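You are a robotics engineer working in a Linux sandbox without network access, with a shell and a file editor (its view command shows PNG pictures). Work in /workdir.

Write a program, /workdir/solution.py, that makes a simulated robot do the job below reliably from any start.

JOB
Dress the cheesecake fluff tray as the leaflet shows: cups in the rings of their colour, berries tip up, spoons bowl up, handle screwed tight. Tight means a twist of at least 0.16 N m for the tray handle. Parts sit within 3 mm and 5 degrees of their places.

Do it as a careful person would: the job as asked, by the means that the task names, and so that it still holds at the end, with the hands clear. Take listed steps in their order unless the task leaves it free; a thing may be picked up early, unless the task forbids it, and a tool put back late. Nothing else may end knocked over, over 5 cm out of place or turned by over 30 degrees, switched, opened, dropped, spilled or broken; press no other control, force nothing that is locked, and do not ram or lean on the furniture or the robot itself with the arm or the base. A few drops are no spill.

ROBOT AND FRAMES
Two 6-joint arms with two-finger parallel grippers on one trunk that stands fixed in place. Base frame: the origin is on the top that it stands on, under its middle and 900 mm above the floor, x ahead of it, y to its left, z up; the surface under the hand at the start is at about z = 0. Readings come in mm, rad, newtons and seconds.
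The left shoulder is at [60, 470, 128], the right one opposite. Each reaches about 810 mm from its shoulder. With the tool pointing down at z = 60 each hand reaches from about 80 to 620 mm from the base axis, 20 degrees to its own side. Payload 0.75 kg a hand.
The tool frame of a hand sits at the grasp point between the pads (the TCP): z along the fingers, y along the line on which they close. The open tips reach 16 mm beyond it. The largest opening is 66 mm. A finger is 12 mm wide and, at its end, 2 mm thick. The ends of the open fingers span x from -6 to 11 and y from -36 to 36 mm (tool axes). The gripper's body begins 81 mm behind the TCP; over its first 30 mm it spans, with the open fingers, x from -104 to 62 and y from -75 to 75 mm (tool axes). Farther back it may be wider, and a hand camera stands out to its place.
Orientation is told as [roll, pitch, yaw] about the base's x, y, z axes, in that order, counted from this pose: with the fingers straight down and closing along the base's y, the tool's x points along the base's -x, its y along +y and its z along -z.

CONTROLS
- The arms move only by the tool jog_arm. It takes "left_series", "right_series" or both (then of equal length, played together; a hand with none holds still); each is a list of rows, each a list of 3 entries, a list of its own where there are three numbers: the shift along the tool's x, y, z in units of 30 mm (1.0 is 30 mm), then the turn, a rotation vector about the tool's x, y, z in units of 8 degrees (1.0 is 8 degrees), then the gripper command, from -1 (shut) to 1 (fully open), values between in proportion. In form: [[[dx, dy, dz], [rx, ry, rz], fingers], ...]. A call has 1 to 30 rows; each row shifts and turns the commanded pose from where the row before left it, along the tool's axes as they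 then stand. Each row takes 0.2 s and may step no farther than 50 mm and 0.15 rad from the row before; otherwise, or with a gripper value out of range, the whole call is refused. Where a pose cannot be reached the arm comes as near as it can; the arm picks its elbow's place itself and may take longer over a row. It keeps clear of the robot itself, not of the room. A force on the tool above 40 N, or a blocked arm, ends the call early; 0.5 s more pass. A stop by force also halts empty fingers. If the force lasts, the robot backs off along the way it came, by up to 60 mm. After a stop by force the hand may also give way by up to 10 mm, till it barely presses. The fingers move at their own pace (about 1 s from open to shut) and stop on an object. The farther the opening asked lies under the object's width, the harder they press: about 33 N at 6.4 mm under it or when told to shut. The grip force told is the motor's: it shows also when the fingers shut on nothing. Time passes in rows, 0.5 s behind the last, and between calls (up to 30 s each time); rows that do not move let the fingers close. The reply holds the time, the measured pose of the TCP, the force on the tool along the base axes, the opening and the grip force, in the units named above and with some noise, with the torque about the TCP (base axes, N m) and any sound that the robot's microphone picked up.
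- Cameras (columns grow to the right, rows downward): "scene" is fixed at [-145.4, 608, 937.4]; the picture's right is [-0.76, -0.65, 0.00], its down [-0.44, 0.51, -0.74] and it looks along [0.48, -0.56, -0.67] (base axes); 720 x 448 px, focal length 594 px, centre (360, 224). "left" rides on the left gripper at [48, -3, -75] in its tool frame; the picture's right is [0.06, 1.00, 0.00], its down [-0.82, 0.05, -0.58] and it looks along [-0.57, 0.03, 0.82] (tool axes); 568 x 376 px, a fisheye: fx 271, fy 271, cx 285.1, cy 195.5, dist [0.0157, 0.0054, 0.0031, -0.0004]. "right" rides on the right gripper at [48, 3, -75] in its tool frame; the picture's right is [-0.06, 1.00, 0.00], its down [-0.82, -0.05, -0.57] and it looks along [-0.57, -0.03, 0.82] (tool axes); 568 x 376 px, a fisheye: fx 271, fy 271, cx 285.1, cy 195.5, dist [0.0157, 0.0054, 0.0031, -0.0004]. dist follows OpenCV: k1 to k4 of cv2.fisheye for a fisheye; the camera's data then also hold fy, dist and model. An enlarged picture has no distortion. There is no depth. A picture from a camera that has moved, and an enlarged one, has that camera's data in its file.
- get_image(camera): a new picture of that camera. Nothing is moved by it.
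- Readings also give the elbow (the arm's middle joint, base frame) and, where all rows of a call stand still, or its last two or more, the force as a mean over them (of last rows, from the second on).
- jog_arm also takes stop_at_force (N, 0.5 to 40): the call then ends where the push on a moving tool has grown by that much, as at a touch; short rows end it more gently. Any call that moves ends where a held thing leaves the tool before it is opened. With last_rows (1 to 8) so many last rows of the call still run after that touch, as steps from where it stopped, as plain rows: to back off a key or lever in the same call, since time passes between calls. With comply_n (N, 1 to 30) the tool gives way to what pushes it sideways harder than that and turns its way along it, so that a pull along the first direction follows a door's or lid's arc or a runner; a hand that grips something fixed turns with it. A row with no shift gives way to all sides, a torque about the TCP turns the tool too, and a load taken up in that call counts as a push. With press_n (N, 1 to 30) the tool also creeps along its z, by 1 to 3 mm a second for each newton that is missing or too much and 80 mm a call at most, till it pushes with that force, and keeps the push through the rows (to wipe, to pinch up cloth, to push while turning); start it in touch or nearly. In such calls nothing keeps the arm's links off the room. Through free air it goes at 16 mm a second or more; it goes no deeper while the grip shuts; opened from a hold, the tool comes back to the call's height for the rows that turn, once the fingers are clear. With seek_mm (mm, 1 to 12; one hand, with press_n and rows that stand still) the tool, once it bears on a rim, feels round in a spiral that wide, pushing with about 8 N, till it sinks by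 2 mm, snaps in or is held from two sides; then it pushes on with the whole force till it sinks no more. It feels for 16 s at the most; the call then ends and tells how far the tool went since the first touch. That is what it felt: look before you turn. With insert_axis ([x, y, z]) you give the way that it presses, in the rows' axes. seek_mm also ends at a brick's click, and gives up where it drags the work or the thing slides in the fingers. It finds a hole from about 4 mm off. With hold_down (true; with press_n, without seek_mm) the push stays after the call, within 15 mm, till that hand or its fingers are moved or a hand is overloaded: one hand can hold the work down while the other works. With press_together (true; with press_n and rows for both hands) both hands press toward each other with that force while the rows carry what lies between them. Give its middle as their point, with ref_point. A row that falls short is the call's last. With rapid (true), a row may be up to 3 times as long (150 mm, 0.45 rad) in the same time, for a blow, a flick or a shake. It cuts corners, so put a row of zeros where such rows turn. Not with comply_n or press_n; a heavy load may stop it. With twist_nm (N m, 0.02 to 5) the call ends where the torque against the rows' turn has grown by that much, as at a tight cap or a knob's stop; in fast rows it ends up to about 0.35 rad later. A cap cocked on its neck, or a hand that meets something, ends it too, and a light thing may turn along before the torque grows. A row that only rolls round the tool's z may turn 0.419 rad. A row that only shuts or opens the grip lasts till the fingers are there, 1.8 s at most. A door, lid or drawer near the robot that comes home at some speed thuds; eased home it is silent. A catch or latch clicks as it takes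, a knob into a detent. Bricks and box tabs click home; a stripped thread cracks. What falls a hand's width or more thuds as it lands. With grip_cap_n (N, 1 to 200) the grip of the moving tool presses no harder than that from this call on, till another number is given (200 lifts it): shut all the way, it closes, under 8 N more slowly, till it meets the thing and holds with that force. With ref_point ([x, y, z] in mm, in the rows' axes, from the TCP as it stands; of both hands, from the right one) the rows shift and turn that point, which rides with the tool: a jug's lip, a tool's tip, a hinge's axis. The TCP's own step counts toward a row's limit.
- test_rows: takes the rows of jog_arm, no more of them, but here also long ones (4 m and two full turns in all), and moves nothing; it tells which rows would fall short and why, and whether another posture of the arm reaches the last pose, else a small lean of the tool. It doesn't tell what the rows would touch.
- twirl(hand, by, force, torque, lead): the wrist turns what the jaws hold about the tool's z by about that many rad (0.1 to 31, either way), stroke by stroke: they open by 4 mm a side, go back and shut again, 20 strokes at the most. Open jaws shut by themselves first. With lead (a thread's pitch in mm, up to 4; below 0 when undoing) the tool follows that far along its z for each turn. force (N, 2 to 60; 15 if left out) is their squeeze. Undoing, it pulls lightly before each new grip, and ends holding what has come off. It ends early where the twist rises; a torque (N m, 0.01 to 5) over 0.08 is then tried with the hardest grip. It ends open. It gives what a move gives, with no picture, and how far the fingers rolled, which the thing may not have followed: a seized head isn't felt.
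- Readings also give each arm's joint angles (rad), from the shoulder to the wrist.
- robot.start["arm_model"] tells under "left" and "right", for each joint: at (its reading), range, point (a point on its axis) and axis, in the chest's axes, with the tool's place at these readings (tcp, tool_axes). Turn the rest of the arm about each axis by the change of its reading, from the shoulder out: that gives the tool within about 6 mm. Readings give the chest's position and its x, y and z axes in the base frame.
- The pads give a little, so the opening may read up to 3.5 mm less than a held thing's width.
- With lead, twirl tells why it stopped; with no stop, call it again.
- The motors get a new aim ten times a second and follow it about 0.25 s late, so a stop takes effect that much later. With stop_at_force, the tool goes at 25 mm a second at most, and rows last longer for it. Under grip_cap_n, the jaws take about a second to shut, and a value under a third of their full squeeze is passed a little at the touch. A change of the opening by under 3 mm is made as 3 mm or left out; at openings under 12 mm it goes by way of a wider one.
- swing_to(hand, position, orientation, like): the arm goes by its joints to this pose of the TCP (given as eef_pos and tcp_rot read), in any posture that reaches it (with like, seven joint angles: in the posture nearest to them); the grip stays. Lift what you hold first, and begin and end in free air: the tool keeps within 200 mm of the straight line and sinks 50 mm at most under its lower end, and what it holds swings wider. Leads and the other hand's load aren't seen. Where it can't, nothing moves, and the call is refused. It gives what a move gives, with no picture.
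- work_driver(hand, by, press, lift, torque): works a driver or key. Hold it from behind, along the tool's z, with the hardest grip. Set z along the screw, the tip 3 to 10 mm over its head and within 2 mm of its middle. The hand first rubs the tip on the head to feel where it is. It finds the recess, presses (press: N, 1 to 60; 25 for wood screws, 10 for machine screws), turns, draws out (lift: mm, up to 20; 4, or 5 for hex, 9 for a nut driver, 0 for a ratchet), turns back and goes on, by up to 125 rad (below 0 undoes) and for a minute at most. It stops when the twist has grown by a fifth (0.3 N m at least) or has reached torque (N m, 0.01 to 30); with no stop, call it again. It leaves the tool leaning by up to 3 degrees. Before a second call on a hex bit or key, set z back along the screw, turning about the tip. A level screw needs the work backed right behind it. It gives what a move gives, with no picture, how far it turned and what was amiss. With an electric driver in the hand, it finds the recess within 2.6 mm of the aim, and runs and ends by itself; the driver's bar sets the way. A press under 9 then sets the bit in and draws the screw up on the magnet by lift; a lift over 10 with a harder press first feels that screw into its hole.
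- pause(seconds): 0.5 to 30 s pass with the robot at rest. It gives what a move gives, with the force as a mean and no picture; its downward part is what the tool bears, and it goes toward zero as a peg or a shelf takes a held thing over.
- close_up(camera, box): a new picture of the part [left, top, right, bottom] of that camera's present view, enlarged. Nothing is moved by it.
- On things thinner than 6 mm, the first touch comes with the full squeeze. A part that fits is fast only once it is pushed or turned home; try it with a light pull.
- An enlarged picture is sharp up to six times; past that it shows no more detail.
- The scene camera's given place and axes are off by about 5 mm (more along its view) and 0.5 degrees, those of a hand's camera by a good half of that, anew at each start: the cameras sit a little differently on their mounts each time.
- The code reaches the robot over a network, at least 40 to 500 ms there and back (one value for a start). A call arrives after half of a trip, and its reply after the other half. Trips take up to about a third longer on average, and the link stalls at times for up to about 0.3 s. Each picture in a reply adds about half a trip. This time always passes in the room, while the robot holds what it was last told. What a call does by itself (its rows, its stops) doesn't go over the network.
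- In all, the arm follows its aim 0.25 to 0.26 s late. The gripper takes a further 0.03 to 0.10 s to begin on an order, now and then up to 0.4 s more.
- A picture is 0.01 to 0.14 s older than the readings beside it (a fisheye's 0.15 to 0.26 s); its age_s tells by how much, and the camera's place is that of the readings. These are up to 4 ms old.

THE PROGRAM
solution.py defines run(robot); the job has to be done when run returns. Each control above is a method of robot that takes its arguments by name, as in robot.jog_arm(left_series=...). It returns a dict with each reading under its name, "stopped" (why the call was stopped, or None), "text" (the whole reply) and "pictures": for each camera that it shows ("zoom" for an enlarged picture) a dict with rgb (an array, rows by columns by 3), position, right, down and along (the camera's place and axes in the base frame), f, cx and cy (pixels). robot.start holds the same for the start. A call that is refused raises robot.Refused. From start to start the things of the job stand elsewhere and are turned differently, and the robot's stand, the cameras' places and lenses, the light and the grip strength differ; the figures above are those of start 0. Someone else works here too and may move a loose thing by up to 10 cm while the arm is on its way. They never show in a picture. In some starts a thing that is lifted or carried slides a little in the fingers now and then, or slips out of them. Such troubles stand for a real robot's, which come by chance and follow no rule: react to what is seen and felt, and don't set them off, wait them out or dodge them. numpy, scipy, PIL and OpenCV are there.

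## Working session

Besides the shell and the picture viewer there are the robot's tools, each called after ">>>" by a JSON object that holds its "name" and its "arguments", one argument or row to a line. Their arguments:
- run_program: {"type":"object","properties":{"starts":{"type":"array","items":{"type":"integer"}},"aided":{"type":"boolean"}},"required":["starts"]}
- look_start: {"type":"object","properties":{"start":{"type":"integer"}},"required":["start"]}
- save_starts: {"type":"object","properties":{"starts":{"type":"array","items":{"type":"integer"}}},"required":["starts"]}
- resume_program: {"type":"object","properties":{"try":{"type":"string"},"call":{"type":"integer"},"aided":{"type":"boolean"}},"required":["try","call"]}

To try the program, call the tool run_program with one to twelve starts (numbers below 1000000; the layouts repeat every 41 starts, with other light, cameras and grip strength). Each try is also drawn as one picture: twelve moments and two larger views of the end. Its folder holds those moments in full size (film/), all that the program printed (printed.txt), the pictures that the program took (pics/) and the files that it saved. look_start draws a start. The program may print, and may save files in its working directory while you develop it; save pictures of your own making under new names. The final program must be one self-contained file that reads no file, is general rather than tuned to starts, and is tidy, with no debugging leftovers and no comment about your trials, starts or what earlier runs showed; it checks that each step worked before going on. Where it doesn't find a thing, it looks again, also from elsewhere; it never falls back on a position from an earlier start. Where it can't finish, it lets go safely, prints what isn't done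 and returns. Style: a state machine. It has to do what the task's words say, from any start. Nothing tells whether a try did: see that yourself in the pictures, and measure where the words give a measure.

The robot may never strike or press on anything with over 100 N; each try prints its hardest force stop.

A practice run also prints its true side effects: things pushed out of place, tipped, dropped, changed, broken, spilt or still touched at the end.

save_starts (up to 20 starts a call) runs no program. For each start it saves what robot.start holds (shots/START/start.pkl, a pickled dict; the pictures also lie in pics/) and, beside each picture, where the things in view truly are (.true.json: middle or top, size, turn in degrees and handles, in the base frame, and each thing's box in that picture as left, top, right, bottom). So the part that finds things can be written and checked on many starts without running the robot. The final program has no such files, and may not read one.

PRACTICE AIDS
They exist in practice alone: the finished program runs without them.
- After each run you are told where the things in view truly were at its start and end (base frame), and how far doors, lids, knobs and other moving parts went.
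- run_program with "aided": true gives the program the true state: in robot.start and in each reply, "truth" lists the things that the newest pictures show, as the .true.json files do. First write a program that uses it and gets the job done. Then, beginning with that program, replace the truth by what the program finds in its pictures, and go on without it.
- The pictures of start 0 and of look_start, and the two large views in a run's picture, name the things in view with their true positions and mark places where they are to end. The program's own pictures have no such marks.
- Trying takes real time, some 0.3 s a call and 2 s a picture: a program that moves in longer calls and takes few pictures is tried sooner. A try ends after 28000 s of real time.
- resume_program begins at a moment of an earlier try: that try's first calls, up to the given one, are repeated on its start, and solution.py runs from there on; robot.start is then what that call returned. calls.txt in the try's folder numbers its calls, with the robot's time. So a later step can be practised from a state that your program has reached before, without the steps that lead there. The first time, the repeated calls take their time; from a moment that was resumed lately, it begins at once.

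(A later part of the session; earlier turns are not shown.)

```bash
cd /workdir; awk '$1>=655 && $1<=880' runs/028_start52/notes.txt | grep -v '   fit' | cut -c1-170 | head -90
```

```text
655    roll 0.94/0.7
655    believed [ 285.3 -221.1   80.3] true None
655 grip   
660    width 25.6 4.8 tilt 31.24
660 carry   
667 lower   
675 >> In lower: the berry does not go into its seat.
675 recover   
676 carry   
682 lower   
685 touch_down   
688    miss [-0.7 -0.4 -0.3 -0.5  0.5  0.3] [9.3, 15.7, 3.6]
688 release   
690 check   
692    judge be [396.  80.] 0.94 [-1.1  0.3  0.1] 0.2 true None
692    believed [396.4  79.9 148.9] true None
692 glance   
694    roll 0.97/1.0 0.98/1.0 0.94/1.0
694 approach berry [ 346.5 -284.1   64. ] @1258
696    roll 
696    believed [ 346.5 -284.7   80.2] true ([345.0, -284.0, 81.0], 50.0, 0)
696 grip   
702    width 25.3 5.8 tilt 24.1
702 carry   
710 lower   
714 touch_down   
717    miss [-0.2  0.1 -0.3  0.6 -0.1  0.4] [3.9, 13.3, 2.0]
717 release   
719 check   
721    judge be [258.  80.] 0.91 [-1.1 -0.2  0. ] 0.2 true (254.0, 81.0, 150.0, 0)
721    believed [258.2  80.3 149. ] true ([254.0, 81.0, 150.0], 70.0, 0)
721 glance   
723    roll 0.98/1.0 0.96/1.0 0.95/1.0
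723 approach berry [ 346.4 -222.    64. ] @1297
725    roll 
725    believed [ 346.6 -221.9   80.1] true ([346.0, -222.0, 81.0], -20.0, 0)
725 grip   
728    width 28.7 4.3 tilt 24.14
728 carry   
736 lower   
741 touch_down   
748    miss [-0.2  0.  -0.2 -0.2  0.1  0.5] [7.5, 10.5, 2.7]
748 release   
750 check   
753    judge be [396.   0.] 0.85 [0.8 0.9 0.1] 0.3 true (397.0, 0.0, 150.0, 0)
753    believed [396.2   0.  148.9] true ([397.0, 0.0, 150.0], 0.0, 0)
753 glance   
755    roll 0.96/1.0 0.97/1.0
755 approach berry [ 284.8 -159.4   64. ] @1339
757    roll 
757    believed [ 285.6 -160.    80.4] true None
757 grip   
763    width 26.6 4.0 tilt 24.18
763 carry   
771 lower   
774 touch_down   
780    miss [ 0.7  0.1  0.4  0.3 -0.3  0.3] [5.2, 9.3, 3.5]
780 release   
782 check   
785    judge be [258.   1.] 0.83 [0.9 1.5 0.1] 0.3 true None
785    believed [257.7   0.6 149. ] true None
785 glance   
787    roll 0.94/1.0
787 approach berry [ 346.7 -159.5   64. ] @1381
789 >> The berry is not where it should be.
789    roll 
789    believed [ 346.7 -159.5   79.9] true None
789 search  [ 346.7 -159.5   64. ] 
797    roll 
797    lie [ 277.1 -134.3   74.6] 0@0
797    lie [256.7 -17.5 148. ] 0@0
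797    lie [ 272.7 -141.5  160. ] 0@0
797    lie [396.4  -8.6 142.1] 0@0
797    lie [ 272.7 -145.5  176. ] 0@0
797    candidates 0.93(276,-133,61|1)
803    seeds 0.33 slant 31 scale 7.7
803    seeds 0.28 slant 4 scale 7.9
803    seeds 0.26 slant 30 scale 7.7
803    seeds 0.34 slant 32 scale 7.9
803    seeds 0.29 slant 4 scale 8.1
803    seeds 0.3 slant 31 scale 7.9
803    lie [ 277.8 -133.7   77. ] 0@0
803    examine [ 277.2 -134.1   77.9] 2 -> (False, array([ 277.8, -133.7,   80. ]), 0, 0)
803    believed [ 277.8 -133.7   80. ] true ([276.0, -135.0, 81.0], -86.0, 0)
803 glance   
805    roll 0.94/1.0
805 approach berry [ 277.8 -133.7   64. ] @1411
807    roll 
807    believed [ 277.9 -133.9   80.3] true ([276.0, -135.0, 81.0], -86.0, 0)
807 grip   
```

```bash
cd /workdir; cat src/30_arm.py
```

```text
# ---------------------------------------------------------------- the arms

PINCH = np.array([3.7, 0.0, 13.0])     # where the fingertips bear on a thing, tool frame
FULL_OPENING = 65.9
WRIST_TO_TCP = 200.0
LEAST_WRIST_BEND = 0.33                # a straighter wrist cannot follow its rows


class Chain:
    """An arm as its motors see it, and the errors by which the real arm differs from that."""

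    # joint zeros, base shift and turn, camera shift and turn, bending under the hand's weight
    EXPECTED = np.r_[0.02, 0.01, 0.015, 0.05, 0.04, 0.04, 15, 15, 8, 0.008, 0.008, 0.1,
                     2.5, 2.5, 2.5, 0.005, 0.005, 0.005, 1e-6, 0.002, 0.003, 0.006, 0.006, 1e-6]

    def __init__(self, start, side):
        model = start["arm_model"][side]
        self.driven = [i for i, axis in enumerate(model["axis"]) if np.any(axis)]
        chest = np.array(start[side + "_eef_pos"]) - model["tcp"]
        self.rest = np.array(model["at"])[self.driven]
        self.limits = np.array(model["range"])[self.driven]
        self.points = np.array(model["point"])[self.driven] + chest
        self.axes = unit(np.array(model["axis"])[self.driven])
        self.tool = frame(model["tcp"] + chest, orthonormal(model["tool_axes"]))
        self.mount = invert(read_pose(start, side)) @ camera_frame(start["pictures"][side])
        self.length = np.linalg.norm(np.diff(self.points[[1, 2, 4]], axis=0), axis=1).sum()
        self.errors = np.zeros(len(self.EXPECTED))

    def nominal(self, angles):
        """Tool pose, Jacobian and joint places for these joint angles."""
        pose, axes, points = np.eye(4), np.empty((6, 3)), np.empty((6, 3))
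        for i in range(6):
            axes[i], points[i] = pose[:3, :3] @ self.axes[i], apply(pose, self.points[i])
            turn = rot(self.axes[i] * (angles[i] - self.rest[i]))
            pose = pose @ frame(self.points[i] - turn @ self.points[i], turn)
        pose = pose @ self.tool
        return pose, np.vstack([np.cross(axes, pose[:3, 3] - points).T, axes.T]), points

    def weight_torques(self, angles):
        pose, jacobian, _ = self.nominal(angles)
        return -0.01 * (lever(-125 * pose[:3, 2]) @ jacobian)[2]

    def real(self, angles):
        """As nominal, for the arm with its errors."""
        bent = angles + self.errors[:6] + self.errors[18:] * self.weight_torques(angles)
        pose, jacobian, points = self.nominal(bent)
        base = nudge(frame(self.points[1]), self.errors[6:12]) @ frame(-self.points[1])
        return base @ pose, np.kron(np.eye(2), base[:3, :3]) @ jacobian, apply(base, points)

    @property
    def shoulder(self):
        return self.points[1] + self.errors[6:9]

    def strain(self, pose):
        """How far the arm has to stretch for a tool pose; 1 is as far as it can."""
        return np.linalg.norm(apply(pose, [0, 0, -WRIST_TO_TCP]) - self.shoulder) / (self.length - 6)

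    def real_mount(self):
        return nudge(self.mount, self.errors[12:18])

    def solve(self, target, angles, model):
        """The joint angles near these at which the model has the target pose, or None."""
        for _ in range(40):
            pose, jacobian, _ = model(angles)
            step = np.linalg.solve(jacobian, difference(target, pose))
            largest = np.abs(step).max()
            angles = angles + step * min(1.0, 0.25 / (largest + 1e-12))
            if largest < 2e-4:
                return angles
        return None

    def calibrate(self, sightings, fingers):
        """Fits the errors to camera poses seen at known joint angles and to the camera's pose on the tool.

        Gives how far each sighting lies from the fit, in its own standard deviations.
        """
        trust = np.ones(len(sightings))
        for _ in range(6):
            normal = np.diag(1 / self.EXPECTED ** 2)
            pull = -normal @ self.errors
            misfits = []
            for (angles, seen, information), share in zip(sightings, trust):
                tool, jacobian, _ = self.real(angles)
                camera = tool @ self.real_mount()
                joints = lever(camera[:3, 3] - tool[:3, 3]) @ jacobian
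                effect = np.hstack([joints, lever(camera[:3, 3] - self.shoulder), np.kron(np.eye(2), tool[:3, :3]),
                                    joints * self.weight_torques(angles)])
                misfit = difference(seen, camera)
                misfits.append(np.sqrt(misfit @ information @ misfit / 6))
                normal = normal + share * effect.T @ information @ effect
                pull = pull + share * effect.T @ information @ misfit
            if fingers is not None:
                normal[12:18, 12:18] += fingers[1]
                pull[12:18] += fingers[1] @ difference(fingers[0], self.real_mount())
            self.errors = self.errors + np.linalg.solve(normal, pull)
            misfits = np.array(misfits)
            trust = 1 / (1 + (misfits / max(3.0, 2 * np.median(misfits))) ** 2)
        return misfits


def read_pose(reply, side):
    rotation = Rotation.from_euler("xyz", reply[side + "_tcp_rot"]).as_matrix() @ HAND_DOWN
    return frame(reply[side + "_eef_pos"], rotation)


class Friction:
    """How far each joint trails its command, learnt from the moves made.

    The state holds, six values each: the offset of the commanded pose, the dead bands, their
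    growth with the load, the sag under the load, and a part that drifts as the joints turn.
    """

    OFFSET = np.r_[4.0, 4.0, 4.0, 0.01, 0.01, 0.01]

    def __init__(self, chain):
        self.chain, self.origin = chain, chain.tool[:3, 3]
        self.state = np.r_[np.zeros(6), 0.0027, 0.005, 0.009, 0.003, 0.004, 0.003, 0, 0.003, 0, 0, 0, 0,
                           0, -0.005, -0.003, 0, 0, 0, np.zeros(6)]
        self.doubt = np.diag(np.r_[self.OFFSET, 0.3 * self.state[6:12], 0, 0.001, 0, 0, 0, 0,
                                   0, 0.003, 0.002, 0.003, 0.003, 0, np.full(6, 0.002)] ** 2)

    def _terms(self, angles, side):
        pose, jacobian, _ = self.chain.nominal(angles)
        load = self.chain.weight_torques(angles)
        return np.hstack([np.linalg.solve(jacobian, lever(pose[:3, 3] - self.origin)), np.diag(side),
                          np.diag(side * np.abs(load)), np.diag(load), np.eye(6)])

    def lag(self, angles, side):
        return self._terms(angles, side) @ self.state

    def side(self, angles, lag):
        """Where in its dead band each joint lies, from -1 to 1."""
        middle = self.lag(angles, np.zeros(6))
        return np.clip((lag - middle) / (self.lag(angles, np.ones(6)) - middle), -1, 1)

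    def forget_offset(self, origin):
        self.origin = origin
        self.state[:6] = self.doubt[:6] = self.doubt[:, :6] = 0
        self.doubt[:6, :6] = np.diag(self.OFFSET ** 2)

    def learn(self, angles, lag, side, travel):
        keep = np.r_[np.ones(24), np.full(6, np.exp(-0.02 - 3 * np.abs(travel).max()))]
        self.state *= keep
        self.doubt = self.doubt * np.outer(keep, keep) + np.diag(1 - keep ** 2) * 0.003 ** 2
        for row, seen, way, far in zip(self._terms(angles, side), lag, side, travel):
            if abs(way) > 0.99 and abs(far) > 0.0015:
                surprise = seen - row @ self.state
                noise = 0.0025 ** 2 + 0.15 * surprise ** 2
                gain = self.doubt @ row / (row @ self.doubt @ row + noise)
                self.state += gain * surprise
                self.doubt -= np.outer(gain, row @ self.doubt)
        self.state[6:18] = np.maximum(self.state[6:18], np.r_[np.full(6, 0.001), np.zeros(6)])


class Arm:
    """Moves one hand to real poses and takes its pictures."""

    def __init__(self, robot, side):
        self.robot, self.side = robot, side
        self.chain = Chain(robot.start, side)
        self.friction = Friction(self.chain)
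        self.lens = View(robot.start["pictures"][side], np.eye(4))
        self.sign = 1 if side == "left" else -1
        self.grip = 1.0
        self.cast = np.zeros(3)     # the colour cast that is taken out of its camera's pictures
        self.angles = self.chain.rest
        self.read(robot.start)
        self.command = self.angles.copy()

    def read(self, reply):
        self.reply = reply
        rough = np.array(reply[self.side + "_joint angles"])[self.chain.driven]
        self._locate(read_pose(reply, self.side), rough)
        self.opening = reply[self.side + "_width"]

    def _locate(self, pose, rough):
        exact = self.chain.solve(pose, rough, self.chain.nominal)
        self.angles = exact if exact is not None and np.abs(exact - rough).max() < 0.05 else rough

    @property
    def pose(self):
        return self.chain.real(self.angles)[0]

    def _view(self, take):
        """The view that a call gives; a grainy picture is averaged with one or two more."""
        pictures = [take()]
        pictures += [take() for level in (2.0, 2.6) if grain(pictures[0]["rgb"]) > level]
        self._locate(camera_frame(pictures[-1]) @ invert(self.chain.mount), self.angles)
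        view = View(pictures[-1], None)
        view.rgb = np.float32(np.mean([one["rgb"] for one in pictures], 0) * np.exp(self.cast.max() - self.cast))
        view.angles, view.opening = self.angles, self.opening
        return self.posed(view)

    def posed(self, view):
        """A view of this arm's with the poses of its hand and camera as the arm's model now has them."""
        view.hand = self.chain.real(view.angles)[0]
        view.pose = view.hand @ self.chain.real_mount()
        return view

    def look(self):
        return self._view(lambda: self.robot.get_image(camera=self.side)["pictures"][self.side])

    def look_at(self, points, margin=12):
        """An enlarged picture of what lies round these points."""
        self.lens.pose = self.pose @ self.chain.real_mount()
        pixels = self.lens.project(np.atleast_2d(points))
        half = np.clip(np.ptp(pixels, axis=0).max() / 2 + margin, 45, self.lens.size.min() / 2 - 1)
        middle = np.clip((pixels.min(0) + pixels.max(0)) / 2, half, self.lens.size - half)
        box = [int(v) for v in np.r_[middle - half, middle + half]]
        return self._view(lambda: self.robot.close_up(camera=self.side, box=box)["pictures"]["zoom"])

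    def trace(self, poses, stride=25.0, angles=None):
        """Joint angles along straight lines through the poses, easing off at the end; None if out of reach."""
        angles = self.angles if angles is None else angles
        here, path = self.chain.real(angles)[0], []
        for goal in poses:
            change = difference(goal, here)
            length = max(np.linalg.norm(change[:3]), 250 * np.linalg.norm(change[3:]), 1e-6)
            marks = list(np.linspace(0, 1, int(np.ceil(length / stride)) + 1)[1:])
            if goal is poses[-1] and length / len(marks) > 6:
                marks.insert(-1, 1 - 0.3 / len(marks))
            for mark in marks:
                angles = self.chain.solve(nudge(here, change * mark), angles, self.chain.real)
                if angles is None or not self.within_limits(angles):
                    return None
                path.append(angles)
            here = goal
        return path

    def within_limits(self, angles):
        low, high = self.chain.limits.T
        points = self.chain.nominal(angles)[2]
        bend = np.cross(points[2] - points[1], points[4] - points[2]) @ np.cross(UP, points[4] - points[1])
        stretch = np.linalg.norm(points[4] - points[1])
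        return (np.all((angles > low + 0.04) & (angles < high - 0.04)) and angles[4] > LEAST_WRIST_BEND
                and bend > 0 and stretch < self.chain.length - 3)

    def reach(self, *poses):
        """Joint angles at each of these poses when the arm comes from its usual posture; None if out of reach."""
        if any(self.chain.strain(pose) > 0.99 for pose in poses):
            return None
        angles, postures = self.chain.rest.copy(), []
        angles[0] = bearing(apply(poses[0], [0, 0, -WRIST_TO_TCP]) - self.chain.shoulder)
        angles[5] = 0.0
        for pose in poses:
            path = self.trace([pose], 70.0, angles)
            if path is None:
                return None
            angles = path[-1]
            postures.append(angles)
        return postures

    def _rows(self, commands):
        """Rows for jog_arm, and the joint command that each ends at."""
        rows, ends, last = [], [], self.command
        for command in commands:
            here = self.chain.nominal(last)[0]
            change = difference(self.chain.nominal(command)[0], here)
            parts = int(max(np.linalg.norm(change[:3]) / 45, np.linalg.norm(change[3:]) / 0.135)) + 1
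            for part in range(1, parts + 1):
                ends.append(last + (command - last) * part / parts)
                there = self.chain.nominal(ends[-1])[0]
                step = invert(here) @ there
                rows.append([(step[:3, 3] / 30).tolist(), (np.degrees(rotvec(step[:3, :3])) / 8).tolist(), self.grip])
                here = there
            last = command
        return rows, ends

    def _jog(self, rows, **options):
        self.read(self.robot.jog_arm(**{self.side + "_series": rows}, **options))
        if self.reply["stopped"] or "out of reach" in self.reply["text"]:
            self.command = self.angles.copy()
            self.friction.forget_offset(self.pose[:3, 3])
            raise Trouble("the %s arm was %s" % (self.side, self.reply["stopped"] or "short of its aim"))

    def move(self, *poses, stride=25.0, free=True):
        """Moves through the poses with each joint's lag added; free tells that nothing is touched on the way."""
        path = self.trace(poses, stride)
        if path is None:
            raise Trouble("the %s arm cannot reach a pose it needs" % self.side)
        previous = turned = self.angles
        side = self.friction.side(previous, self.command - previous)
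        commands = []
        for angles in path:
            step = angles - previous
            turned = np.where(step * side < 0, previous, turned)
            side = np.clip(side + step / 0.0006, -1, 1)
            commands.append(angles + self.friction.lag(angles, side))
            previous = angles
        rows, ends = self._rows(commands + commands[-1:])
        for first in range(0, len(rows), 30):
            self._jog(rows[first:first + 30])
            self.command = ends[min(first + 30, len(rows)) - 1]
        if free:
            self.friction.learn(self.angles, self.command - self.angles, side, previous - turned)

    def miss(self, target, point=PINCH):
        """How far a point of the tool frame lies from where the target pose would put it."""
        return apply(self.pose, point) - apply(target, point)

    def aimed(self, target, point=PINCH):
        """The pose that puts a point of the tool frame where the target does, and leaves a slight lean as it is."""
        turn = difference(self.pose, target)[3:]
        rotation = rot(turn * min(1.0, 0.012 / (np.linalg.norm(turn) + 1e-9))) @ target[:3, :3]
        return frame(apply(target, point) - rotation @ point, rotation)

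    def settle(self, target, point=PINCH, within=(0.7, 0.7, 1.5), tries=6, free=True):
        """Corrects in small steps till the point of the tool frame is where the target pose puts it."""
        for attempt in range(tries):
            if np.linalg.norm(self.miss(target, point) / within) < 1 + 0.12 * attempt:
                break
            self.move(self.aimed(target, point), free=free)

    def set_opening(self, opening, force=200):
        self.grip = float(np.clip(2 * opening / FULL_OPENING - 1, -1, 1))
        self._jog([[[0, 0, 0], [0, 0, 0], self.grip]] * 3, grip_cap_n=force)

    def twist(self):
        """The torque that resists a clockwise turn of the hand about its fingers."""
        return float(-np.array(self.reply[self.side + "_wrist_torque"]) @ self.pose[:3, 2])
```

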